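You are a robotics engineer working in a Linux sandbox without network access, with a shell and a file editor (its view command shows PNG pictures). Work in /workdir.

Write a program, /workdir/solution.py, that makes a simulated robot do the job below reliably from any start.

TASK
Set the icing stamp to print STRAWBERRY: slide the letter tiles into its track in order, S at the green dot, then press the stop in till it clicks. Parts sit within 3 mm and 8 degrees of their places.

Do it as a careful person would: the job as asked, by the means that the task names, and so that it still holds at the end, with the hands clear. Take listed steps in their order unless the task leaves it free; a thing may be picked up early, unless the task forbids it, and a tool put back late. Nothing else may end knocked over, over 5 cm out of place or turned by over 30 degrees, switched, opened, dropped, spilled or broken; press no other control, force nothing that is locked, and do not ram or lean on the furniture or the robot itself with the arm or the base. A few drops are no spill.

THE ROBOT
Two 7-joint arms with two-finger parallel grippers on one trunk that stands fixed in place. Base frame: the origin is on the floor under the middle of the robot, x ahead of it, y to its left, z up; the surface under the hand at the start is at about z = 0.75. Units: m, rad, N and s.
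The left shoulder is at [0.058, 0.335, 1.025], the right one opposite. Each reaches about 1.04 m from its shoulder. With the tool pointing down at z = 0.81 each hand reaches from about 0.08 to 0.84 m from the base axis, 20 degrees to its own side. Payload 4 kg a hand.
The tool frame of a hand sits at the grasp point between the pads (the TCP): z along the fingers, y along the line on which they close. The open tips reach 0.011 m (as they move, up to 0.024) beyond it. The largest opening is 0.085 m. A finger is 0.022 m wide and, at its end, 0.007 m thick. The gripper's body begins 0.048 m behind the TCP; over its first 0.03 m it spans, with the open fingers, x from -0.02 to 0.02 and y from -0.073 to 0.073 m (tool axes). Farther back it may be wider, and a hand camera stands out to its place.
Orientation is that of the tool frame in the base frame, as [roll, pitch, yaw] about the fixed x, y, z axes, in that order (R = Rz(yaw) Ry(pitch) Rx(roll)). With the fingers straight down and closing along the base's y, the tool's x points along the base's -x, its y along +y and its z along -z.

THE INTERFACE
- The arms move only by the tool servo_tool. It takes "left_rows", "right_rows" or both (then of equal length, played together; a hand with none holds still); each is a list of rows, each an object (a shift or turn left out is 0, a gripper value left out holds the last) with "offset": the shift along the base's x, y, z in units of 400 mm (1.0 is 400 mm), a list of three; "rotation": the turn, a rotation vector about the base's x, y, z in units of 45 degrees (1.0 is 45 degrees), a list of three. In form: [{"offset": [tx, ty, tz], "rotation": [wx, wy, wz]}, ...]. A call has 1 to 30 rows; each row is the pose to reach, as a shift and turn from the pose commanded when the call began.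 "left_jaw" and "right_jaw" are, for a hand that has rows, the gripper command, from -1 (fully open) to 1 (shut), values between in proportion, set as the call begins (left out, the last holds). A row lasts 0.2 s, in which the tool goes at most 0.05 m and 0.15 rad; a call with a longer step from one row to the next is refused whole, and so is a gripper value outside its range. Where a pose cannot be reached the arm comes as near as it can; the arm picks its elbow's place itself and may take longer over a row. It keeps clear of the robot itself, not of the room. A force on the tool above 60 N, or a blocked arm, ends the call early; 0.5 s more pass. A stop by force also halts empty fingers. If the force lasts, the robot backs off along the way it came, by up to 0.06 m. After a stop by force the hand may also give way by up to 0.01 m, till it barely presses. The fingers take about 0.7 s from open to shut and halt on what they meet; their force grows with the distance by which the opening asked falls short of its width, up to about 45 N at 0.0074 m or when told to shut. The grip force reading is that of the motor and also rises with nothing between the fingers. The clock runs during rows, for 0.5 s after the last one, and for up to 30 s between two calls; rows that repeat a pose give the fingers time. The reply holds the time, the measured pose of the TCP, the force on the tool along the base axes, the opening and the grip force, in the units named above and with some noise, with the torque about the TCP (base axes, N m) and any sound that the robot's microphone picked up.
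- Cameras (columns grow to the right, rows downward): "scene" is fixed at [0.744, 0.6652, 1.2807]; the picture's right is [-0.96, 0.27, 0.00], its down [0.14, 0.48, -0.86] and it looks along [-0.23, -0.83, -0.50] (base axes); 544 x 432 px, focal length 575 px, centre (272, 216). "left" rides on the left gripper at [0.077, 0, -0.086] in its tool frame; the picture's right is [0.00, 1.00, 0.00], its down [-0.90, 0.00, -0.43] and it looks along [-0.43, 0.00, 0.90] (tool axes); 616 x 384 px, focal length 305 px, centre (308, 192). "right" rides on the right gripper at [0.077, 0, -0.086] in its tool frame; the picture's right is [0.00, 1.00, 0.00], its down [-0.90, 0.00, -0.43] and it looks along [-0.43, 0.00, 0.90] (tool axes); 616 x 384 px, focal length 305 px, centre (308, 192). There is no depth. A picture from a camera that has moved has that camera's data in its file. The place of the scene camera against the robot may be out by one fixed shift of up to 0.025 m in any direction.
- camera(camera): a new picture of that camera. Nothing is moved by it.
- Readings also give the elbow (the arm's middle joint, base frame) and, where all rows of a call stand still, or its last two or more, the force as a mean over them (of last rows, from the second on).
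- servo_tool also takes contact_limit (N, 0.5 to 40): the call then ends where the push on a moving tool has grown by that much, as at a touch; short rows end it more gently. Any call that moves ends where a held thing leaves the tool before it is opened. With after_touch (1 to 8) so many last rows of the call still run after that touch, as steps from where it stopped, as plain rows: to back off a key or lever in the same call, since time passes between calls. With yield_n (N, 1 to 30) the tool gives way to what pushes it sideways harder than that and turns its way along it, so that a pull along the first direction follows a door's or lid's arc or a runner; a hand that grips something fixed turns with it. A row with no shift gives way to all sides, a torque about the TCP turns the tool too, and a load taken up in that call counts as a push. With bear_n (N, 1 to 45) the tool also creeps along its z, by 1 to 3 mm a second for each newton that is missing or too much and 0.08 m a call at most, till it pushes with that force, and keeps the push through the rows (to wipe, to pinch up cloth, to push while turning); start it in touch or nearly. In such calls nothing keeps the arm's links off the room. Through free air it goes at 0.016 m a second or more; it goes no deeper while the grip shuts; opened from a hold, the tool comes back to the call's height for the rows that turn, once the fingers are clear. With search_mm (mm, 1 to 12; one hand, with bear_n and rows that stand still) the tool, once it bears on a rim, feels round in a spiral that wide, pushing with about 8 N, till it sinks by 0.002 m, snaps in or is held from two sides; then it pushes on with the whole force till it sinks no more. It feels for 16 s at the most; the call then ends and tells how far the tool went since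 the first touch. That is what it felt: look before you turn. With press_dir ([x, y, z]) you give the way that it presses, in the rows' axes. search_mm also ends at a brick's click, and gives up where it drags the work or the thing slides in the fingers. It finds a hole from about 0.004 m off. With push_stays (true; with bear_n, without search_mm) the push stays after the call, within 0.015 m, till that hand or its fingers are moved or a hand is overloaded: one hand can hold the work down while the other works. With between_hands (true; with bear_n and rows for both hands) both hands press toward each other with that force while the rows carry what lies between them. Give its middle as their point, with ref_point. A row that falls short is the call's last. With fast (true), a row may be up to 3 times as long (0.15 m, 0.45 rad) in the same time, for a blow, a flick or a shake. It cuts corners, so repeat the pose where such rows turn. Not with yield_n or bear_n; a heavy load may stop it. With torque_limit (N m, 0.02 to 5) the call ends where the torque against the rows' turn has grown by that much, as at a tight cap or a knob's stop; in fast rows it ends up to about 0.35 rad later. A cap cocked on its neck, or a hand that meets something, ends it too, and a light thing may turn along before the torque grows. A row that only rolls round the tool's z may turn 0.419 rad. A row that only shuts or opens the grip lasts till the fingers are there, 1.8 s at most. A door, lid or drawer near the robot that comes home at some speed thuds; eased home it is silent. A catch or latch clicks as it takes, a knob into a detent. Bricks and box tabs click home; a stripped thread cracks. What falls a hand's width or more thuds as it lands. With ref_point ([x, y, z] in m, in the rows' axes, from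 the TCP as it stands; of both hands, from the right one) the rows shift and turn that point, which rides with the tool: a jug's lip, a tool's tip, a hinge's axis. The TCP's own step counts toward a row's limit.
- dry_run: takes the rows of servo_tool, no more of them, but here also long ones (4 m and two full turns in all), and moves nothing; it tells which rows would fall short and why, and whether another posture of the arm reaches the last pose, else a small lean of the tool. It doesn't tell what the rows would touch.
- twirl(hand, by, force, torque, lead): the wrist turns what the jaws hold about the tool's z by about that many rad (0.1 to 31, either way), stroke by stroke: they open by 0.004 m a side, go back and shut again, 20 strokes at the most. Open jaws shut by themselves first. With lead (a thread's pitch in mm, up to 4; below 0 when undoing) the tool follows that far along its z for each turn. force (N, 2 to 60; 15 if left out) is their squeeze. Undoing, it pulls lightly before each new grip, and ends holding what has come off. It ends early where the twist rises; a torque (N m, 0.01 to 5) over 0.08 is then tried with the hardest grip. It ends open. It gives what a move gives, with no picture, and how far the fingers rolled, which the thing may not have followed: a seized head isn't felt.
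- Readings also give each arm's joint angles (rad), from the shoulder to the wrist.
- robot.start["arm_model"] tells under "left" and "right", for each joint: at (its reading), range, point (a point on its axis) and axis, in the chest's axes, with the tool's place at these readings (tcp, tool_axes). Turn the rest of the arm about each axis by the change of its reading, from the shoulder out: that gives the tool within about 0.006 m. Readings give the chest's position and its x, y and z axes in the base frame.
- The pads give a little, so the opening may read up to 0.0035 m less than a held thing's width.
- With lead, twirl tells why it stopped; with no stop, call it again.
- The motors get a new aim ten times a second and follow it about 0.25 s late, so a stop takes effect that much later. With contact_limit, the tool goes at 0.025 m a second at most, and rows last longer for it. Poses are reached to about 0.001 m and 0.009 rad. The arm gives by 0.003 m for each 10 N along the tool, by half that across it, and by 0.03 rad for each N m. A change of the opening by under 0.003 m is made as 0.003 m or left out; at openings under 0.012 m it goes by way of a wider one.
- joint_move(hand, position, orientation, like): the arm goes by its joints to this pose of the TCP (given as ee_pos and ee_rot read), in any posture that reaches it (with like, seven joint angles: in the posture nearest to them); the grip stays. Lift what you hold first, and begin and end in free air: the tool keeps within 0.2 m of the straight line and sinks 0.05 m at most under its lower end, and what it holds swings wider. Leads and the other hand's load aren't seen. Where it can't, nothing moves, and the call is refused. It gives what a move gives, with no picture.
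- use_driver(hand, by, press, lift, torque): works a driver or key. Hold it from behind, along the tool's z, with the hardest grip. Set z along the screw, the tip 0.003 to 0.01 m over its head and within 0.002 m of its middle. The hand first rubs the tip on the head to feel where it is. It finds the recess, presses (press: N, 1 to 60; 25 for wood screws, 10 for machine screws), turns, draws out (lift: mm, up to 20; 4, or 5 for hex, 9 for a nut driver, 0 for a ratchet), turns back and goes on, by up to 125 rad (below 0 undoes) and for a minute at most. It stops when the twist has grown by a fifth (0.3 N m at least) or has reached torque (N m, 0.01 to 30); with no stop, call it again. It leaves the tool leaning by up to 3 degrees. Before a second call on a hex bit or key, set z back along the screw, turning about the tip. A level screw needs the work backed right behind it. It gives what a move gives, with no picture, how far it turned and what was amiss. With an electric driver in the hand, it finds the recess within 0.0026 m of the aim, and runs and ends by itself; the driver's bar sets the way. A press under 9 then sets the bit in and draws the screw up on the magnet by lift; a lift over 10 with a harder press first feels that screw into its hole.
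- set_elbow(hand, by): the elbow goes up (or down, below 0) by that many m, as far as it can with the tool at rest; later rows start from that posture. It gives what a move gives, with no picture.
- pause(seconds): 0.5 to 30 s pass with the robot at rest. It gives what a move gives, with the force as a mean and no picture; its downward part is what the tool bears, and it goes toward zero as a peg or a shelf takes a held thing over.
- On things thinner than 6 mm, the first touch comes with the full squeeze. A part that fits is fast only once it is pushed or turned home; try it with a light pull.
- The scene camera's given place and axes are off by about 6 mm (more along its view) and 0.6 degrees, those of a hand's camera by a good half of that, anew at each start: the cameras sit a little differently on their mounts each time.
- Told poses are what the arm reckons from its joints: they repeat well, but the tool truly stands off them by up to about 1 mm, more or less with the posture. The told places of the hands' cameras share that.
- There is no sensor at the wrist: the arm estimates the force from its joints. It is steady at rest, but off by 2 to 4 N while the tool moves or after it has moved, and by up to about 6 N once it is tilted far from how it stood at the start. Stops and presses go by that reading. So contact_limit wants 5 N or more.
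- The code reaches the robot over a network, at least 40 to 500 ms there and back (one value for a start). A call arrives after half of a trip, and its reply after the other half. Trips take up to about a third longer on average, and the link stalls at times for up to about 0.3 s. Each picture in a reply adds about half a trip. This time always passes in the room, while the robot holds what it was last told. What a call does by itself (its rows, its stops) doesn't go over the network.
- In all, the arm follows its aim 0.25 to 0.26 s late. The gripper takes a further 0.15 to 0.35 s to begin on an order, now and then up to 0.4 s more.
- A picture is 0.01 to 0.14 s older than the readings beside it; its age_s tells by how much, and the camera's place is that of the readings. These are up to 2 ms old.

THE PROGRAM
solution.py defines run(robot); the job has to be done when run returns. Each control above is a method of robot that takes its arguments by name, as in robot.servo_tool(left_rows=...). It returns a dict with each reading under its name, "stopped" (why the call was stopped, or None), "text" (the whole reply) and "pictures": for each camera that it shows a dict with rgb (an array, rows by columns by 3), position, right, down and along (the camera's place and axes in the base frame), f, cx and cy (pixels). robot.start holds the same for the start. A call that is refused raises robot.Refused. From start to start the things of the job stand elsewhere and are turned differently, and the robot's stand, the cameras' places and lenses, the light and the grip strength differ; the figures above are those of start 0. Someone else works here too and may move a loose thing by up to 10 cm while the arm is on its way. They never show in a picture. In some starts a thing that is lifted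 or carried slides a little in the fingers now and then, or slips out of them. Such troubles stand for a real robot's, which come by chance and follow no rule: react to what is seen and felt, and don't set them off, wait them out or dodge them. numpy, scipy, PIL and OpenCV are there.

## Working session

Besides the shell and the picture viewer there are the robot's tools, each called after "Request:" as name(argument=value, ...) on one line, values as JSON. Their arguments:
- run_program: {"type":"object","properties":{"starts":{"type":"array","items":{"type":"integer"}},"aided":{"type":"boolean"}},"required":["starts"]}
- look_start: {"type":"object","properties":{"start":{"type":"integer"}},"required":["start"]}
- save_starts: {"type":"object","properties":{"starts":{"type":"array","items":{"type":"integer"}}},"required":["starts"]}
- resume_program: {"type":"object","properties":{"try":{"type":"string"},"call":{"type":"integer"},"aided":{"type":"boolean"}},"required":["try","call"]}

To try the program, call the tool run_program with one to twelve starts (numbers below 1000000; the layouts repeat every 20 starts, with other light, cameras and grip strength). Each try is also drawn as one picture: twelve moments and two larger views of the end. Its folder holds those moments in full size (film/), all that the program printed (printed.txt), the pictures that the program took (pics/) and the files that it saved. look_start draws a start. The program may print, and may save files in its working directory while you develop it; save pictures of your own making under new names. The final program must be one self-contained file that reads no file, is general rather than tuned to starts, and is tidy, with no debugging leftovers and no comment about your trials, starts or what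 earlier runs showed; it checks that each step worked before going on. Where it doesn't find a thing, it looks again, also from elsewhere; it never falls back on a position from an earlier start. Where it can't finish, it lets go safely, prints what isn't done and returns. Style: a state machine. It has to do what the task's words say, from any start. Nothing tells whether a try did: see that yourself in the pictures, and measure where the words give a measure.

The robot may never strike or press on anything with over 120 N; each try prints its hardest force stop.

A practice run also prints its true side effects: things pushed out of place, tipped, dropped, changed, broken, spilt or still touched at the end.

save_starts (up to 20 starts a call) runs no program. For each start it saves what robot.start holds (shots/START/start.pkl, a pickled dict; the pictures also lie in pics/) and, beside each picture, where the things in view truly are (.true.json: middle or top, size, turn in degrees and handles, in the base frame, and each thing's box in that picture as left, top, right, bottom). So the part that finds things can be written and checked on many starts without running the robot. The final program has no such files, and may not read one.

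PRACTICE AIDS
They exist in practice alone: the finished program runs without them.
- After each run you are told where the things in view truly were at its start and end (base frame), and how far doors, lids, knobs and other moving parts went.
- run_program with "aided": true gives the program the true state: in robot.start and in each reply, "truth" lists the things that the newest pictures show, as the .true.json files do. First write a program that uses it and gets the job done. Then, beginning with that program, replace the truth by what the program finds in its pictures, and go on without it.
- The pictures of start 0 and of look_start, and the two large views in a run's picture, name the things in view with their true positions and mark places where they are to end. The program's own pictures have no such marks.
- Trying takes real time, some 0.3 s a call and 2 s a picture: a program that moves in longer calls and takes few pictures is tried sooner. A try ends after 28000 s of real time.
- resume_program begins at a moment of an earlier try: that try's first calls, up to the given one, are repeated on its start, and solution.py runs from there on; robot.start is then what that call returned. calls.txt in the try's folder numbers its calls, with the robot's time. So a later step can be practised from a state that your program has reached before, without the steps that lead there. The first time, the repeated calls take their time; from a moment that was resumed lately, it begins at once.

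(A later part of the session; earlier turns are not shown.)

```bash
cd /workdir; cat dev/p1_head.py; cat dev/p2_vis.py
```

```text
"""Set the icing stamp to print STRAWBERRY, and lock the row with the end stop.

The hand cameras find the stamp, the letter tiles and the stop. Each tile is
gripped the right way round (by way of a free spot on the table where the arm
cannot do that at once), lowered into the open end of the track and slid under
the rails. Then the row is pushed home and the stop is pressed in till it clicks.

Units: m, rad, N. Places are in the base frame unless a name says otherwise.
"""
import math
from dataclasses import dataclass

import cv2
import numpy as np
from scipy import ndimage
from scipy.optimize import least_squares
from scipy.spatial.transform import Rotation

WORD = "STRAWBERRY"
MM = 0.001
TABLE = 0.75
UP = np.array([0.0, 0.0, 1.0])
QUARTER = np.pi / 2


# ---------------------------------------------------------------- geometry

def wrap(angle, period=2 * np.pi):
    return (angle + period / 2) % period - period / 2


def yawed(angle):
    c, s = math.cos(angle), math.sin(angle)
    return np.array([[c, -s, 0], [s, c, 0], [0, 0, 1]])


def pitched(angle):
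    c, s = math.cos(angle), math.sin(angle)
    return np.array([[c, 0, s], [0, 1, 0], [-s, 0, c]])


def rolled(angle):
    c, s = math.cos(angle), math.sin(angle)
    return np.array([[1, 0, 0], [0, c, -s], [0, s, c]])


def direction(angle):
    return np.array([np.cos(angle), np.sin(angle), 0.0])


def over(place, height):
    """The point at this height above the table, over the place."""
    return np.array([place[0], place[1], TABLE + height])


def distance(a, b):
    return math.hypot(a[0] - b[0], a[1] - b[1])


def box(xs, ys, zs):
    """The corners of a box whose sides are given in mm."""
    return np.array([(x, y, z) for x in xs for y in ys for z in zs]) * MM


def rounded_box(half_x, half_y, height, radius):
    """The corners of a box on z = 0 with its edges taken off, sides in mm."""
    cut = 0.6 * radius
    xs, ys = [(-half_x + c, half_x - c) for c in (0, cut)], [(-half_y + c, half_y - c) for c in (0, cut)]
    zs = [(c, height - c) for c in (0, cut)]
    return np.vstack([box(xs[0], ys[1], zs[1]), box(xs[1], ys[0], zs[1]), box(xs[1], ys[1], zs[0])])


def laid(solids, rotation):
    """Convex solids turned over and laid on z = 0, with their middle above the origin."""
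    turned = [corners @ rotation.T for corners in solids]
    low, high = np.vstack(turned).min(0), np.vstack(turned).max(0)
    return [corners - [*(low + high)[:2] / 2, low[2]] for corners in turned]


# The stamp: x runs along the track to the green dot, z up from the table.
STAMP = [rounded_box(127, 22, 18, 3),
         box((-124, 124), (-18.4, 18.4), (18, 29.5)),
         box((107.5, 124), (-18.4, 18.4), (18, 35))]
DOT = np.array([115.5, 0, 35]) * MM
FLOOR = 20 * MM          # height of the track's floor
POCKET = -106.5 * MM     # middle of the open end, where parts go in and the stop sits
FIRST_PLACE = 99 * MM    # middle of the tile at the dot
PITCH = 20 * MM

# A tile: x runs along the track, y to the top of its letter.
TILE = [box((-10, 10), (-9, 9), (4, 23)), box((-10, 10), (-13, 13), (0, 4))]
RELIEF = box((-5, 5), (-6, 6), (23, 25))
LETTER_HEIGHT = 24.2 * MM
STOP = [rounded_box(13, 13, 21, 1.5)]

# The ways in which a part can lie. A fallen one gets nearer to upright when its +x end is raised.
SHAPES = {
    ("tile", "upright"): TILE,
    ("tile", "on its side"): laid(TILE + [RELIEF], pitched(QUARTER)),
    ("tile", "on its back"): laid(TILE + [RELIEF], pitched(np.radians(102)) @ yawed(QUARTER)),
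    ("tile", "upside down"): laid(TILE + [RELIEF], pitched(np.pi) @ yawed(QUARTER)),
    ("stop", "upright"): STOP,
    ("stop", "on its side"): laid(STOP, pitched(QUARTER)),
}
LUMP = [rounded_box(16, 16, 25, 8)]  # room for a part that is caught on something, however it lies

# The strokes of the letters as they read in print, in mm; on the tiles they are mirrored.
STROKES = {
    "S": [[(4.0, 4.8), (2.7, 6.2), (-2.5, 6.2), (-4.6, 4.0), (-3.6, 1.3), (3.6, -1.3), (4.6, -4.0),
           (2.5, -6.2), (-2.7, -6.2), (-4.0, -4.8)]],
    "T": [[(-5.3, 6.2), (5.3, 6.2)], [(0, 6.2), (0, -6.2)]],
    "R": [[(-4.9, -6.2), (-4.9, 6.2), (1.3, 6.2), (3.9, 5.2), (4.9, 3.1), (3.9, 1.0), (1.5, 0), (-4.9, 0)],
          [(0.5, 0), (4.9, -6.2)]],
    "A": [[(-5.4, -6.2), (0, 6.2), (5.4, -6.2)], [(-3.6, -2.2), (3.6, -2.2)]],
    "W": [[(-6.7, 6.2), (-3.3, -6.2), (0, 3.6), (3.3, -6.2), (6.7, 6.2)]],
    "B": [[(-4.8, 0.4), (1.2, 0.4), (3.3, 1.7), (3.8, 3.3), (2.9, 5.2), (0.5, 6.2), (-4.8, 6.2), (-4.8, -6.2),
           (1.2, -6.2), (4.0, -5.2), (4.8, -3.0), (3.7, -0.6), (1.2, 0.4)]],
    "E": [[(4.8, 6.2), (-4.8, 6.2), (-4.8, -6.2), (4.8, -6.2)], [(-4.8, 0), (3.1, 0)]],
    "Y": [[(-5.3, 6.2), (0, 0), (5.3, 6.2)], [(0, 0), (0, -6.2)]],
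}


@dataclass(eq=False)
class Thing:
    """A thing as seen: its name, how it lies, its place at its foot and its turn."""
    name: str
    place: np.ndarray
    yaw: float
    score: float = 0.0
    lie: str = "upright"

    @property
    def solids(self):
        """Its shape, as convex solids in its own frame."""
        if self.name == "stamp":
            return STAMP
        return LUMP if self.lie == "caught" else SHAPES["stop" if self.name == "stop" else "tile", self.lie]

    def to_base(self, points):
        return np.asarray(points) @ yawed(self.yaw).T + self.place

    def to_local(self, points):
        return (np.asarray(points) - self.place) @ yawed(self.yaw)

    def moved(self, x, y, turn):
        """A copy, shifted along its own axes and turned."""
        return Thing(self.name, self.to_base([x, y, 0]), self.yaw + turn, self.score, self.lie)


# ---------------------------------------------------------------- pictures

HALO = 0.8  # pixels by which blur makes things look larger


class View:
    """A picture of a hand camera that looks straight down."""

    def __init__(self, picture, opening, mount):
        self.rgb = picture["rgb"].astype(np.float32)
        self.focal, self.centre = picture["f"], np.array([picture["cx"], picture["cy"]])
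        self.told_place = np.array(picture["position"])
        self.told_axes = Rotation.from_matrix(np.array([picture[k] for k in ("right", "down", "along")]).T)
        self.set_mount(mount)
        rows, columns = np.indices(self.rgb.shape[:2])
        across, down = (columns - self.centre[0]) / self.focal, (rows - self.centre[1]) / self.focal
        self.past_fingers = down < 0.06 + 0.6 * np.maximum(abs(across) - 0.085 - 4.1 * opening, 0)
        self.ink = self.rgb[..., 0] - self.rgb[..., 1]
        smooth = cv2.GaussianBlur(self.rgb, (0, 0), 0.7)
        red, green, blue = smooth.transpose(2, 0, 1)
        self.redness = (red - 2 * green + blue) / (red + green + blue + 40)
        self.greenness = (green - np.maximum(red, blue)) / (green + 20)
        self.solid = self._not_table(smooth, across, down)
        self.red = opened(self.redness > 0.1, 9)
        self.gaps = gap_to_outline(self.solid)

    def _not_table(self, smooth, across, down):
        """Where the picture differs from the smoothly shaded colour of the table."""
        logs = np.log(smooth + 12)
        tones = np.dstack([logs.mean(2), logs[..., 0] - logs[..., 2], logs[..., 1] - logs[..., ::2].mean(2)])
        terms = np.dstack([np.ones_like(across), across, down, across ** 2, down ** 2, across * down])
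        samples, sample_terms = (a[::6, ::6][self.past_fingers[::6, ::6]] for a in (tones, terms))
        tolerance = np.array([0.2, 0.08, 0.05])
        trials = samples[::25]
        alike = (abs(samples[None] - trials[:, None]) < tolerance).all(2)
        table = alike[np.argmax(alike.sum(1) * np.exp(-3 * trials[:, 1]))]
        for _ in range(4):
            fit = np.linalg.solve(sample_terms[table].T @ sample_terms[table] + np.diag([0, 1, 1, 1, 1, 1]),
                                  sample_terms[table].T @ samples[table])
            table = (abs(samples - sample_terms @ fit) < 0.7 * tolerance).all(1)
        light, warmth, green = (tones - terms @ fit).transpose(2, 0, 1)
        self.light = light
        solid = (abs(light) > 0.45) | (warmth + 0.15 * abs(light) > 0.17) | (abs(green) > 0.15)
        solid = opened(solid, 3)
        gaps, _ = ndimage.label(~solid)
        return solid | (np.bincount(gaps.ravel()) < 400)[gaps]

    def set_mount(self, mount):
        """Correct the camera's told pose by a shift and a turn in its own axes."""
        self.place = self.told_place + self.told_axes.apply(mount[:3])
        self.axes = (self.told_axes * Rotation.from_rotvec(mount[3:])).as_matrix()

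    def project(self, points):
        seen = (np.asarray(points) - self.place) @ self.axes
        return self.centre + self.focal * seen[..., :2] / seen[..., 2:]

    def on_level(self, pixel, height):
        """The point at this height above the table that the pixel shows."""
        ray = self.axes @ np.append((np.asarray(pixel) - self.centre) / self.focal, 1)
        return self.place + ray * (TABLE + height - self.place[2]) / ray[2]

    def relevelled(self, point, height):
        """The point at this height above the table that is seen in the same direction."""
        return self.on_level(self.project(point), height)

    def pixel_size(self, height):
        return (self.place[2] - TABLE - height) / self.focal

    def shows(self, points):
        return sample(self.past_fingers, self.project(points), outside=0) > 0.99

    def covered_by(self, things, margin=3):
        """The pixels that these things hide, with a margin."""
        mask = np.zeros(self.solid.shape, np.uint8)
        for thing in things:
            for corners in thing.solids:
                cv2.fillConvexPoly(mask, cv2.convexHull(np.int32(self.project(thing.to_base(corners)).round())), 1)
        return cv2.dilate(mask, np.ones((2 * margin + 1,) * 2)) > 0

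    def blobs(self, mask, height, least_area, most_area):
        """The middles of the mask's patches whose area, in square mm, is within these bounds."""
        _, _, stats, middles = cv2.connectedComponentsWithStats(mask.astype(np.uint8))
        areas = stats[1:, cv2.CC_STAT_AREA] * (self.pixel_size(height) / MM) ** 2
        return [self.on_level(m, height) for m in middles[1:][(areas > least_area) & (areas < most_area)]]


def sample(image, pixels, outside=0.0):
    """The image's values at these pixels, interpolated."""
    pixels = np.asarray(pixels)
    where = pixels.reshape(-1, 2).T[::-1]
    return ndimage.map_coordinates(image, where, np.float32, order=1, cval=outside).reshape(pixels.shape[:-1])


def opened(mask, size):
    """The mask without what is thinner than so many pixels."""
    return cv2.morphologyEx(np.uint8(mask), cv2.MORPH_OPEN, np.ones((size, size))) > 0


def gap_to_outline(mask):
    """Each pixel's distance from the mask's outline, negative inside."""
    inside, outside = (cv2.distanceTransform(np.uint8(m), cv2.DIST_L2, 0).clip(0, 99) for m in (mask, ~mask))
    return cv2.GaussianBlur(np.where(mask, 0.5 - inside, outside - 0.5), (0, 0), 0.7)


def normalised(patches):
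    patches = patches - patches.mean(-1, keepdims=True)
    return patches / (np.linalg.norm(patches, axis=-1, keepdims=True) + 1e-9)


class LetterReader:
    """Finds the letters on top of upright tiles by matching drawn ones."""
    STEP = 0.1 * MM
    TURNS = np.radians(np.arange(0, 360, 6))

    def __init__(self):
        grid = np.array([(x, y, 0) for x in np.arange(-9, 9.1, 0.5) for y in np.arange(-9, 9.1, 0.5)]) * MM
        self.face = grid[(abs(grid[:, 0]) < 8.6 * MM) & (abs(grid[:, 1]) < 8.1 * MM)]
        self.disc = grid[np.linalg.norm(grid, axis=1) < 9.1 * MM]
        self.models, self.middles, turned = {}, {}, []
        for name, strokes in STROKES.items():
            drawing = np.zeros((301, 301), np.float32)
            for stroke in strokes:
                cv2.polylines(drawing, [np.int32(np.round(self._pixels(np.multiply(stroke, [-MM, MM]))))],
                              False, 1.0, 19)
            drawing = cv2.GaussianBlur(drawing, (0, 0), 6)
            self.middles[name] = np.append((np.array(ndimage.center_of_mass(drawing))[::-1] - 150) * self.STEP, 0)
            slope_y, slope_x = np.gradient(drawing, self.STEP)
            ink, dx, dy = (sample(a, self._pixels(self.face)) for a in (drawing, slope_x, slope_y))
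            model = np.stack([ink, dx, dy, dy * self.face[:, 0] - dx * self.face[:, 1], np.ones_like(ink)], 1)
            self.models[name] = normalised(ink), np.linalg.pinv(model)
            turned.append([sample(drawing, self._pixels(self.disc @ yawed(turn) + self.middles[name]))
                           for turn in self.TURNS])
        self.turned = normalised(np.array(turned))

    def _pixels(self, points):
        return points[..., :2] / self.STEP + 150

    def refine(self, view, tile):
        """The tile moved to where its letter fits the picture best, with the likeness as its score."""
        ink, solver = self.models[tile.name]
        for _ in range(10):
            patch = sample(view.ink, view.project(tile.to_base(self.face + UP * LETTER_HEIGHT)))
            gain, *steps, _ = solver @ patch
            steps = np.clip(-np.array(steps) / max(gain, 1e-3), [-MM, -MM, -0.1], [MM, MM, 0.1])
            tile = tile.moved(*steps)
        tile.score = float(normalised(patch) @ ink)
        return tile

    def read(self, view, base=0.0):
        """The upright tiles in the picture that stand at this height above the table."""
        height = base + LETTER_HEIGHT
        red = np.clip(view.redness - 0.02, 0, None) * (view.solid & ~ndimage.binary_dilation(view.red, iterations=2))
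        spread = 4 * MM / view.pixel_size(height)
        blurred = cv2.GaussianBlur(red, (0, 0), spread)
        peaks = (blurred == ndimage.maximum_filter(blurred, int(2 * spread))) & (blurred > 0.002) & view.past_fingers
        tiles = []
        for pixel in np.argwhere(peaks)[np.argsort(-blurred[peaks])][:60, ::-1]:
            middle = view.on_level(pixel, height)
            for _ in range(3):
                middle = middle + np.average(self.disc, 0, sample(red, view.project(self.disc + middle)) + 1e-6)
            if view.shows(self.disc[::7] + middle).all() and all(distance(middle, t.place) > 12 * MM for t in tiles):
                best = best_of(self._guesses(view, middle, base))
                if best and best.score > 0.8:
                    tiles.append(best)
        return tiles

    def _guesses(self, view, middle, base):
        likeness = self.turned @ normalised(sample(view.ink, view.project(self.disc + middle)))
        likeness *= likeness == ndimage.maximum_filter1d(likeness, 11, mode="wrap")
        for index, turn in zip(*np.unravel_index(np.argsort(-likeness, None)[:8], likeness.shape)):
            if likeness[index, turn] > 0.4:
                name, yaw = list(STROKES)[index], self.TURNS[turn]
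                yield self.refine(view, Thing(name, over(middle - yawed(yaw) @ self.middles[name], base), yaw))


def outline(view, thing):
    """Points of the thing, in its own frame, on its outline in the picture, and the outline's normals."""
    solids = thing.solids
    pixels = [view.project(thing.to_base(corners)) for corners in solids]
    hulls = [cv2.convexHull(p.astype(np.float32), returnPoints=False)[:, 0] for p in pixels]
    sides = [np.roll(p[hull], -1, 0) - p[hull] for p, hull in zip(pixels, hulls)]
    outward = [side[:, ::-1] * [1, -1] / (np.linalg.norm(side, axis=1, keepdims=True) + 1e-9) for side in sides]
    points, normals = [], []
    for index, (corners, hull) in enumerate(zip(solids, hulls)):
        ends = np.append(0, np.cumsum(np.linalg.norm(sides[index], axis=1)))
        along = np.arange(0.5, ends[-1], 2.0)
        edge = np.searchsorted(ends, along) - 1
        share = ((along - ends[edge]) / np.diff(ends)[edge])[:, None]
        on_edge = corners[hull[edge]] * (1 - share) + corners[np.roll(hull, -1)[edge]] * share
        beside = view.project(thing.to_base(on_edge)) + 0.2 * outward[index][edge]
        bare = np.ones(len(edge), bool)
        for other in set(range(len(solids))) - {index}:
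            bare &= ((beside[:, None] - pixels[other][hulls[other]]) * outward[other]).sum(2).max(1) > 0
        points.append(on_edge[bare])
        normals.append(outward[index][edge[bare]])
    return np.vstack(points), np.vstack(normals)


def fit_outline(views, thing, reaches=(10, 8, 6, 4, 3, 2, 2, 2)):
    """The thing moved to where its outline fits the pictures; its score is the share that fits."""
    nudges = np.diag([MM, MM, 0.01])
    halo = HALO
    for reach in reaches:
        slopes, gaps, facing = [], [], []
        for view in views:
            points, normals = outline(view, thing)
            shown = view.shows(thing.to_base(points))
            points, normals = points[shown], normals[shown]
            pixels = view.project(thing.to_base(points))
            inner, gap, outer = (sample(view.gaps, pixels + (halo + k) * normals, 99) for k in (-1.5, 0, 1.5))
            shifts = [view.project(thing.moved(*nudge).to_base(points)) - pixels for nudge in nudges]
            slopes.append(np.stack([(shift * normals).sum(1) for shift in shifts + [normals]], 1))
            gaps.append(gap)
            facing.append(outer - inner > 1.8)
        slopes, gaps, facing = np.vstack(slopes), np.concatenate(gaps), np.concatenate(facing)
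        weighted = slopes.T * facing * np.clip(1 - (gaps / reach) ** 2, 0, 1) ** 2
        step = np.linalg.solve(weighted @ slopes + np.diag([0.5, 0.5, 0.5, 5 * reach ** 2]), -weighted @ gaps)
        thing, halo = thing.moved(*nudges @ step[:3]), np.clip(halo + step[3], -0.3, 2)
    thing.score = float(np.sum(facing & (abs(gaps) < 1.5)) / max(len(gaps), 30))
    return thing


def best_of(things):
    return max(things, key=lambda thing: thing.score, default=None)


def fit_stamp(view, guess):
    """The stamp near the guess. Its long sides fit at any shift along it, so several are tried."""
    return best_of(fit_outline([view], guess.moved(shift * MM, 0, 0)) for shift in (0, -8, 8, -16, 16))


def find_stamp(view):
    """The stamp, if the picture shows its green dot and half of its length."""
    inner = np.array([(x, y, 25) for x in range(-115, 120, 10) for y in (-14, 14)]) * MM
    outer = inner * [1, 2.4, 0.5]
    found = []
    for dot in view.blobs((view.greenness > 0.15) & view.past_fingers, DOT[2], 15, 200):
        guesses = [Thing("stamp", dot - yawed(yaw) @ DOT, yaw) for yaw in np.radians(np.arange(0, 360, 2))]
        spots = np.array([guess.to_base(np.stack([inner, outer])) for guess in guesses])
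        filled = ((2 * sample(view.solid, view.project(spots)) - 1) * view.shows(spots)).sum(2)
        found.append(fit_stamp(view, guesses[np.argmax(filled[:, 0] - filled[:, 1])]))
    return best_of(stamp for stamp in found if stamp.score > 0.6 and view.shows(stamp.to_base(inner)).mean() > 0.5)


def find_stops(view):
    """The red blocks in the picture that have the shape of the stop, standing on the table."""
    stops = []
    for middle in view.blobs(view.red, 15 * MM, 250, 1700):
        if view.shows(middle + box((-15, 15), (-15, 15), (0,))).all():
            stops.append(best_of(fit_outline([view], Thing("stop", over(middle, 0), yaw, lie=lie))
                                 for lie in ("upright", "on its side") for yaw in np.radians(range(0, 180, 30))))
    return [stop for stop in stops if stop.score > 0.6 and stop.lie == "upright"]


def side_mark(view, tile, side):
    """How much redder than its margins the middle of the tile's side at -y (-1) or +y (1) is."""
    patch = np.array([(x, 9 * side, z) for x in np.arange(-3, 3.1, 0.5) for z in np.arange(12, 20.1, 0.5)]) * MM
    flanks = np.vstack([patch * [0.3, 1, 1] + [x * MM, 0, 0] for x in (-6.5, 6.5)])
    middle, margins = (sample(view.redness, view.project(tile.to_base(p))).mean() for p in (patch, flanks))
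    return middle - margins


def front_edge_shift(view, place, heading):
    """How far ahead of this place a held part's foot is, going by its front edge against the table."""
    edge = place + np.array([(13, y, 1) for y in range(-6, 7)]) * MM @ yawed(heading).T
    gap = np.median(sample(view.gaps, view.project(edge)))
    return -(gap + HALO) * view.pixel_size(place[2] - TABLE)


def find_strays(view, known):
    """Where the picture shows something of a part's size that is none of the known things."""
    rest = view.solid & ~view.covered_by(known) & view.past_fingers & ((view.light > -0.4) | view.red)
    return view.blobs(opened(rest, 5), 12 * MM, 150, 1700)


def find_changes(view, before, known):
    """Where an unknown thing of a part's size has come since an earlier picture from the same place."""
    change = cv2.GaussianBlur(np.log((view.rgb + 12) / (before.rgb + 12)), (0, 0), 1)
    change = abs(change - np.median(change[view.past_fingers], 0)).max(2)
    new = (change > 0.1) & view.solid & view.past_fingers & ~view.covered_by(known)
    return view.blobs(opened(~opened(~opened(new, 2), 9), 7), 12 * MM, 150, 1700)


def fit_fallen(views, place):
    """The part that lies at this place, from pictures taken from several sides."""
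    name = "stop" if sample(views[0].red, views[0].project(place + box((-4, 4), (-4, 4), (0,)))).mean() > 0.5 else "tile"
    guesses = [fit_outline(views, Thing(name, over(place, 0), yaw, lie=lie), reaches=(12, 8, 5, 3))
               for kind, lie in SHAPES if kind == name for yaw in np.radians(range(0, 360, 30))]
    return best_of(fit_outline(views, guess) for guess in sorted(guesses, key=lambda g: -g.score)[:6])


def fit_mount(sightings):
    """The shift and turn of a camera on its mount that bring (view, tile) sightings to agree, or None."""
    groups = []
    for view, tile in sightings:
        group = next((g for g in groups if g[0][0].name == tile.name
                      and distance(g[0][0].place, tile.place) < 18 * MM), None)
        if group is None:
            groups.append(group := [])
        group.append((tile, view, view.project(over(tile.place, LETTER_HEIGHT))))
    groups = [group for group in groups if len(group) > 1]
    if sum(len(group) - 1 for group in groups) < 6:
        return None

    def misfit(mount):
        for view in {view for view, _ in sightings}:
            view.set_mount(mount)
        places = [np.array([view.on_level(pixel, LETTER_HEIGHT)[:2] for _, view, pixel in group]) for group in groups]
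        spread = np.concatenate([(p - p.mean(0)).ravel() for p in places])
        return np.concatenate([spread / (0.3 * MM), mount[:3] / (6 * MM), mount[3:] / 0.01])

    return least_squares(misfit, np.zeros(6), loss="soft_l1", x_scale=MM).x


class TableMap:
    """Which spots of the table were bare when they were last seen, in cells of a millimetre."""
    CORNER, CELLS = np.array([0.15, -0.7]), (950, 1400)

    def __init__(self):
        self.bare = np.zeros(self.CELLS, bool)

    def update(self, view, without=()):
        """Take in a picture, as it would be without the given things."""
        seen = np.uint8(view.past_fingers) * np.where(view.solid & ~view.covered_by(without), 1, 2).astype(np.uint8)
        square = over(view.place, 0) + box((-50, 50), (-50, 50), (0,))
        warp = cv2.getPerspectiveTransform(np.float32(view.project(square)), np.float32(self._cells(square)))
        cells = cv2.warpPerspective(seen, warp, self.CELLS[::-1], flags=cv2.INTER_NEAREST)
        self.bare = np.where(cells > 0, cells == 2, self.bare)

    def _cells(self, points):
        return ((points[..., :2] - self.CORNER) / MM)[..., ::-1]

    def taken(self, points):
        columns, rows = np.int32(self._cells(points).round()).T
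        return ~self.bare[rows.clip(0, self.CELLS[0] - 1), columns.clip(0, self.CELLS[1] - 1)]

    def spots(self, radius):
        """Places on a coarse grid with this much bare table all round."""
        room = cv2.distanceTransform(np.uint8(self.bare), cv2.DIST_L2, 5) * MM
        return [over(self.CORNER + cell * 25 * MM, 0) for cell in np.argwhere(room[::25, ::25] > radius)]
```

```bash
cd /workdir; cat dev/p3_arm.py; cat dev/p4_plan.py
```

```text
# ---------------------------------------------------------------- arms

# A hand's pose is given by the point between its fingertips, its heading (the side that its camera
# is on), its tilt (how far the fingers point that way) and its roll (how far they point to the left).
# The fingers close across the heading.
TILT = np.radians(26)                       # at this tilt the camera looks straight down
TIP = 23.5 * MM                             # from the TCP to the fingertips
CAMERA = np.array([77, 0, -109.5]) * MM     # from the fingertips, in tool axes
WRIST = 0.333                               # from the fingertips back to the wrist
UPPER_ARM, FOREARM = 0.42, 0.314
FINGER_HALF_WIDTH = 11 * MM


def tool_axes(heading, tilt, roll=0.0):
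    return yawed(heading) @ rolled(roll) @ pitched(-tilt) * [1, -1, -1]


def hand_points(opening):
    """Points all over the fingers, the gripper and the camera, from the fingertips in tool axes."""
    half = opening / MM / 2
    fingers = [(x, side * (half + 0.5 + share * (8 + back / 4)), -back) for x in (-11, -5, 0, 5, 11)
               for side in (-1, 1) for share in (0, 0.5, 1) for back in (0, 7, 14, 21, 30)]
    links = [(x, side * (half + y), -back) for x in (-18, 0, 18) for side in (-1, 1) for y in (5, 20, 35)
             for back in (45, 60)]
    body = [(x * (20 if back < 100 else 42), y, -back) for x in (-1, 0, 1) for y in range(-50, 51, 20)
            for back in range(75, 180, 20)]
    return np.vstack([np.array(fingers + links + body) * MM, CAMERA + box((-22, 0, 22), (-25, 0, 25), (-22, 22))])


class Setback(Exception):
    """A step has not worked."""


def way(start, goal, step, turn):
    """Poses from one (tip, angles) to another, in even steps that are at most this long and turn this far."""
    (tip, angles), shift, change = start, goal[0] - start[0], goal[1] - start[1]
    count = max(1, math.ceil(np.linalg.norm(shift) / step), math.ceil(np.linalg.norm(change) / turn))
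    return [(tip + shift * k / count, tool_axes(*angles + change * k / count)) for k in range(1, count + 1)]


def tangle(joints):
    """How far the shoulder or the wrist has flipped over; 0 in the arm's natural posture."""
    if joints is None:
        return math.inf
    return max(abs(joints[4]) - 1.3, 0) + max(abs(joints[2]) - 1.4, 0) + 10 * max(0.1 - joints[1], 0)


class Linkage:
    """The joints of an arm. The arm follows a way by the least motion of them, so its posture can be foretold."""

    def __init__(self, model, chest):
        self.at, self.axes = np.array(model["at"]), np.array(model["axis"])
        self.points, self.tcp = model["point"] + chest, model["tcp"] + chest
        self.tool_axes = np.array(model["tool_axes"]).T
        self.low, self.high = np.array(model["range"]).T

    def _tool(self, joints):
        """The TCP, the tool's axes, and how each joint shifts and turns the tool."""
        turn, shift, points, axes = np.eye(3), np.zeros(3), [], []
        turns = Rotation.from_rotvec(self.axes * (joints - self.at)[:, None]).as_matrix()
        for point, axis, own in zip(self.points, self.axes, turns):
            points.append(turn @ point + shift)
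            axes.append(turn @ axis)
            turn = turn @ own
            shift = points[-1] - turn @ point
        tcp = turn @ self.tcp + shift
        return tcp, turn @ self.tool_axes, np.hstack([np.cross(axes, tcp - points), axes]).T

    def follow(self, joints, poses):
        """The joint angles after these poses, or None if a joint comes to its end on the way."""
        joints = np.array(joints)
        for tip, axes in poses:
            for share in (0.6, 1.0):
                tcp, tool, slopes = self._tool(joints)
                miss = np.append(tip - TIP * axes[:, 2] - tcp, Rotation.from_matrix(axes @ tool.T).as_rotvec())
                joints += share * slopes.T @ np.linalg.solve(slopes @ slopes.T + 4e-4 * np.eye(6), miss)
            if (joints < self.low).any() or (joints > self.high).any():
                return None
        return joints


class Hand:
    """One arm with its gripper and camera."""

    def __init__(self, robot, side):
        self.robot, self.side, self.reply = robot, side, robot.start
        self.outward = 1 if side == "left" else -1
        chest = np.array(robot.start["chest position"])
        self.shoulder = chest + (0.058, 0.335 * self.outward, 0)
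        self.linkage = Linkage(robot.start["arm_model"][side], chest)
        self.mount = np.zeros(6)
        self.load = None       # corners of the held part, from the fingertips in tool axes
        self.unreached = []
        self._aim_at_reading()

    def reading(self, name):
        return self.reply[f"{self.side}_{name}"]

    @property
    def axes(self):
        return Rotation.from_euler("xyz", self.reading("ee_rot")).as_matrix()

    @property
    def tip(self):
        return self.reading("ee_pos") + TIP * self.axes[:, 2]

    def _aim_at_reading(self):
        self.aim_tip, self.aim_axes = self.tip, self.axes

    def angles(self):
        """The heading, tilt and roll last asked for."""
        axes = self.aim_axes
        heading = math.atan2(axes[0, 1], -axes[1, 1])
        if abs(heading) > 2.6:  # near half a turn, the last joint tells which way round the hand has come
            heading %= math.copysign(2 * np.pi, self.linkage.axes[6, 2] * self.reading("joint angles")[6])
        return np.array([heading, math.atan2(axes[2, 0], -axes[2, 2]), math.asin(-axes[2, 1])])

    def strain(self, tip, heading, tilt=TILT):
        """How awkward the pose is for the arm; infinite where it is out of reach."""
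        lean = WRIST * math.sin(tilt)
        x, y, z = tip - self.shoulder + (-lean * math.cos(heading), -lean * math.sin(heading), WRIST * math.cos(tilt))
        reach, twist = math.hypot(x, y, z), heading - math.atan2(y, x)
        if not 0.33 < reach < 0.715 or x < 0.1 or abs(twist) > 2.5 or abs(heading) > 2.3:
            return math.inf
        upper_arm, forearm = (math.acos(sign * z / reach) - math.acos((a * a + reach ** 2 - b * b) / (2 * a * reach))
                              for sign, a, b in ((1, UPPER_ARM, FOREARM), (-1, FOREARM, UPPER_ARM)))
        wrist_bend = math.acos(math.cos(forearm) * math.cos(tilt) + math.sin(forearm) * math.sin(tilt) * math.cos(twist))
        if upper_arm < 0.3 or wrist_bend > 1.9:  # with the upper arm near upright the shoulder would flip over
            return math.inf
        if any(distance(tip, place) < 0.05 and math.hypot(heading - h, tilt - t) < 0.3 for place, h, t in self.unreached):
            return math.inf
        overbent = max(tilt * math.cos(twist) - forearm + 0.15, 0)
        return 0.2 * twist ** 2 + 0.1 * heading ** 2 + 15 * max(abs(reach - 0.52) - 0.14, 0) + 3 * overbent

    def route(self, tip, heading, tilt):
        """The stops on the best way to the pose, and how tangled the arm then is.

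        Where the fingers point along the forearm the wrist may flip over, so the hand may have to
        turn at a steeper tilt; and far out it may have to come nearer to the shoulder for that.
        """
        start, goal = (self.aim_tip, self.angles()), (np.asarray(tip), np.array([heading, tilt, 0]))
        ends = [place + 25 * MM * UP for place, _ in (start, goal)]
        middle = np.mean(ends, 0)
        hub = middle + (1 - 0.55 / distance(middle, self.shoulder)) * (self.shoulder - middle) * (1, 1, 0)
        routes = [[goal]]
        for places in (ends, [hub, hub]):
            for steep in (0.15, -0.15, -0.4):
                turn = [(place, np.array([angles[0], steep, 0])) for place, (_, angles) in zip(places, (start, goal))]
                routes.append([(ends[0], start[1]), *turn, (ends[1], goal[1]), goal])
        best = [goal], math.inf
        for stops in routes:
            poses = [pose for leg in zip([start] + stops, stops) for pose in way(*leg, 0.03, 0.1)]
            tangled = tangle(self.linkage.follow(self.reading("joint angles"), poses))
            best = (stops, tangled) if tangled < best[1] - 0.1 else best
            if best[1] < 0.1:
                break
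        return best

    def move(self, tip=None, heading=None, tilt=None, roll=0.0, opening=None, speed=0.2, rest=0, **feel):
        """Go straight to the pose and rest there for so many rows; with a contact limit, only up to a touch."""
        tip = self.aim_tip if tip is None else np.asarray(tip, float)
        angles = np.array([now if new is None else new for now, new in zip(self.angles(), (heading, tilt, roll))])
        jaw = {} if opening is None else {f"{self.side}_jaw": float(np.clip(1 - opening / 0.0425, -1, 1))}
        arrived = False
        while not arrived:
            poses = way((self.aim_tip, self.angles()), (tip, angles), 0.2 * speed, 0.13 if self.load is None else 0.1)
            arrived = len(poses) <= 20
            if self._servo(poses[:20] + poses[-1:] * rest * arrived, **jaw, **feel):
                return
            if not feel and not self._on_course():
                self.unreached.append((tip, *angles[:2]))
                raise Setback(f"the {self.side} arm has not reached its pose")

    def park(self):
        """Go to the side, and there bring the arm back to its natural posture if it has lost that."""
        place = np.array([0.43, 0.57 * self.outward, TABLE + 0.22])
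        self.rise(0.12)
        stops, tangled = self.route(place, 0, 0)
        for tip, angles in stops if tangled < math.inf else []:
            self.move(tip, *angles)
        if tangled > 0.1:
            self.rise(0.22)
            self.reply = self.robot.joint_move(
                hand=self.side, position=(place + TIP * UP).tolist(), orientation=[np.pi, 0, 0],
                like=[-0.55, 0.35, 0, 1.6, 0, 1.2, 0.55])
            self._aim_at_reading()
            self.unreached.clear()

    def rise(self, height):
        """Go straight up till the fingertips are this high above the table, also after a hard push."""
        for _ in range(5):
            missing = TABLE + height - self.tip[2]
            if missing < 3 * MM:
                return
            steps = math.ceil(missing / (0.2 * (0.1 if self.load is None else 0.06)))
            self._servo([(self.aim_tip + UP * missing * k / steps, self.aim_axes) for k in range(1, steps + 1)])
            self._on_course()
        raise Setback(f"the {self.side} hand does not come up")

    def _servo(self, poses, **options):
        """One call of the servo tool. Tells whether a touch ended it."""
        self.reply = self.robot.servo_tool(**{f"{self.side}_rows": [self._row(*pose) for pose in poses]}, **options)
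        self.aim_tip, self.aim_axes = poses[-1]
        stopped = self.reply["stopped"] or ""
        if stopped or "bear_n" in options:
            self._aim_at_reading()
        if self.load is not None and (self.reading("width") < 10 * MM or "left the tool" in stopped):
            self.load = None
            raise Setback("it has slipped out of the fingers")
        if stopped and "contact_limit" not in options:
            raise Setback(f"the {self.side} arm was stopped: {stopped}")
        return bool(stopped)

    def _row(self, tip, axes):
        shift = tip - self.aim_tip - TIP * (axes[:, 2] - self.aim_axes[:, 2])
        turn = Rotation.from_matrix(axes @ self.aim_axes.T).as_rotvec()
        return {"offset": (shift / 0.4).tolist(), "rotation": (turn / (np.pi / 4)).tolist()}

    def _on_course(self):
        """Compare the pose asked for with the reading, and let no lasting difference build up."""
        shift, turn = self.tip - self.aim_tip, Rotation.from_matrix(self.axes @ self.aim_axes.T).as_rotvec()
        close = np.linalg.norm(shift) < 5 * MM and np.linalg.norm(turn) < 0.04
        share = 0.2 if close else 1.0
        self.aim_tip = self.aim_tip + share * shift
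        self.aim_axes = Rotation.from_rotvec(share * turn).as_matrix() @ self.aim_axes
        return close

    def release(self, opening):
        self.load = None
        self.move(opening=opening, rest=3, contact_limit=30)

    def hang(self, tilt):
        """How far below the fingertips' middle the fingers or their load reach at this tilt."""
        corner = FINGER_HALF_WIDTH * abs(math.sin(tilt))
        return corner if self.load is None else max(corner, -(self.load @ tool_axes(0, tilt)[2]).min())

    def heard_click(self):
        sounds = [line for line in self.reply["text"].lower().splitlines() if "heard" in line]
        return any(word in line for line in sounds for word in ("click", "snap"))

    def picture(self):
        return View(self.robot.camera(camera=self.side)["pictures"][self.side], self.reading("width"), self.mount)


def tip_under_camera(place, height, heading):
    """Where the fingertips are when the camera is at this height over the place."""
    return over(place, height) - tool_axes(heading, TILT) @ CAMERA


# ---------------------------------------------------------------- planning grips

LOW_THINGS, FULL_STAMP = 27 * MM, 47 * MM           # heights to keep above
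RAISE_FROM, RAISE_TO = np.radians(-25), np.radians(48)  # tilts between which a fallen part is stood up
GRIP_AHEAD = 2 * MM
FREE_RADIUS = 37 * MM


@dataclass
class Grip:
    hand: Hand
    tip: np.ndarray
    heading: float
    tilt: float
    opening: float
    cost: float


@dataclass
class Plan:
    """A grip, and where the part is then put down; without a release it goes into the stamp."""
    grip: Grip
    release: Grip = None
    cost: float = 0.0


class Planner:
    """Chooses how to take a part so that it gets a step nearer to the track."""

    def __init__(self, table, stamp, hands):
        self.table, self.stamp, self.points = table, stamp, {}
        self.failed = []  # grips that have not worked
        pocket = stamp.to_base([POCKET, 0, 40 * MM])
        self.hand, self.side = min(((hand, side) for hand in hands for side in (-1, 1)), key=lambda choice: (
            choice[0].strain(pocket, wrap(stamp.yaw + choice[1] * QUARTER)),
            abs(wrap(stamp.yaw + choice[1] * QUARTER)), distance(pocket, choice[0].shoulder)))

    @property
    def heading(self):
        """The heading of the hand that works at the stamp."""
        return wrap(self.stamp.yaw + self.side * QUARTER)

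    def at_stamp(self, points, margin=0.0):
        """Which of the points lie over the stamp."""
        return (abs(self.stamp.to_local(points)[..., :2]) - margin < (0.127, 0.019)).all(-1)

    def crosses_stamp(self, start, end):
        return self.at_stamp(np.linspace(start, end, 40), 27 * MM).any()

    def crowding(self, tip, heading, tilt, opening):
        """A cost that is high where the hand would meet something, and low where it only comes near."""
        key = round(opening / MM)
        if key not in self.points:
            self.points[key] = hand_points(opening)
        points = tip + self.points[key] @ tool_axes(heading, tilt).T
        heights, taken = points[:, 2] - TABLE, self.table.taken(points)
        hits = np.sum(taken & (heights < LOW_THINGS) | self.at_stamp(points) & (heights < FULL_STAMP))
        return 4 * (hits > 0) + 0.5 * hits + 0.01 * np.sum(taken & (heights < 0.13))

    def pose(self, hand, tip, heading, tilt, opening):
        cost = hand.strain(tip, heading, tilt)
        if cost < math.inf:
            cost += self.crowding(tip, heading, tilt, opening) + (hand is not self.hand)
            cost += 4 * sum(distance(tip, g.tip) < 6 * MM and abs(heading - g.heading) < 0.15 for g in self.failed)
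        return Grip(hand, tip, heading, tilt, opening, cost)

    def grips(self, part, hands, turns, tilt=TILT):
        """The reachable grips whose heading is turned so far from the part's x."""
        ahead, height = GRIP_AHEAD, 18.5 * MM if part.name == "stop" else 17.5 * MM
        if part.lie == "caught":
            ahead, height = 0, 15 * MM
        elif part.lie != "upright":
            ahead, height = (3.2 * MM, 9.5 * MM) if tilt < 0 else (0, 11 * MM)
        grips = []
        for turn in turns:
            heading = wrap(part.yaw + turn)
            corners = part.solids[0] if part.lie == "upright" else np.vstack(part.solids)
            opening = np.ptp(corners @ direction(turn + QUARTER)) + 9 * MM
            tip = part.place + ahead * direction(heading) + height * UP
            grips += [self.pose(hand, tip, heading, tilt, opening) for hand in hands]
        return [grip for grip in grips if grip.cost < math.inf]

    def useful_grips(self, part, hands):
        """The grips from which the part can be put in the track or, if fallen, be stood up."""
        if part.lie != "upright":
            either_end = part.name == "stop" or part.lie == "upside down"
            return self.grips(part, hands, [0, np.pi] if either_end else [0], RAISE_FROM)
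        turns = np.arange(4) * QUARTER if part.name == "stop" else [self.side * QUARTER]
        return self.grips(part, [hand for hand in hands if hand is self.hand], turns)

    def spots(self, start):
        """Free places on the table, each with the cost of taking a part there from the start."""
        pocket = self.stamp.to_base([POCKET, 0, 0])
        return [(spot, 8 * distance(spot, start) + 3 * distance(spot, pocket) + 2 * self.crosses_stamp(start, spot)
                 + 15 * max(distance(spot, self.stamp.place) - 0.24, 0))
                for spot in self.table.spots(FREE_RADIUS) if distance(spot, start) < 0.45]

    def any_release(self, hand, start, tilt):
        """The best way to put a held part down at this tilt, however it is then turned."""
        best = None
        for spot, cost in sorted(self.spots(start), key=lambda spot: spot[1]):
            for heading in np.radians(range(-120, 121, 20)):
                if (best is None or cost < best.cost) and hand.strain(over(spot, 0.06), heading) < math.inf:
                    release = self.pose(hand, over(spot, 15 * MM), heading, tilt, 40 * MM)
                    release.cost += cost
                    best = release if release.cost < (best.cost if best else math.inf) else best
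        return best

    def rescue(self, part, hands):
        """The plan that takes a caught part to the bare table, or None."""
        grips = self.grips(part, hands, np.radians(range(0, 360, 30)))
        grip = min(grips, key=lambda grip: grip.cost, default=None)
        release = grip and self.any_release(grip.hand, part.place, TILT)
        return release and Plan(grip, release)

    def plan(self, part, hands, all_hands):
        """The cheapest plan for the part in which one of these hands takes it, or None."""
        plans = []
        for grip in self.useful_grips(part, hands):
            if part.lie == "upright":
                plans.append(Plan(grip, None, grip.cost))
            elif release := self.any_release(grip.hand, part.place, RAISE_TO):
                plans.append(Plan(grip, release, grip.cost + 0.3 * release.cost))
        if min((plan.cost for plan in plans), default=math.inf) > 4:
            plans += self.relays(part, hands, all_hands)
        return min(plans, key=lambda plan: plan.cost, default=None)

    def relays(self, part, hands, all_hands):
        """Plans that put the part on a free spot, turned so that a useful grip is possible there."""
        square = np.arange(4) * QUARTER if part.lie == "upright" else [0, np.pi]
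        grips = self.grips(part, hands, square)
        for grip in self.grips(part, hands, np.radians(range(10, 360, 20))):
            grip.cost += 4
            grips.append(grip)
        grips = sorted(grips, key=lambda grip: grip.cost)[:6]
        best = Plan(None, None, math.inf)
        for spot, cost in sorted(self.spots(part.place), key=lambda spot: spot[1]) if grips else []:
            for turn in np.radians(range(0, 360, 20)):
                if 2 + cost + grips[0].cost > best.cost:
                    break
                later = self.useful_grips(Thing(part.name, spot, part.yaw + turn, lie=part.lie), all_hands)
                for grip in grips if later else []:
                    tip = spot + yawed(turn) @ (grip.tip - part.place)
                    release = self.pose(grip.hand, tip, wrap(grip.heading + turn), TILT, grip.opening)
                    total = 2 + cost + grip.cost + release.cost + min(g.cost for g in later)
                    best = Plan(grip, release, total) if total < best.cost else best
        return [best] if best.grip else []
```

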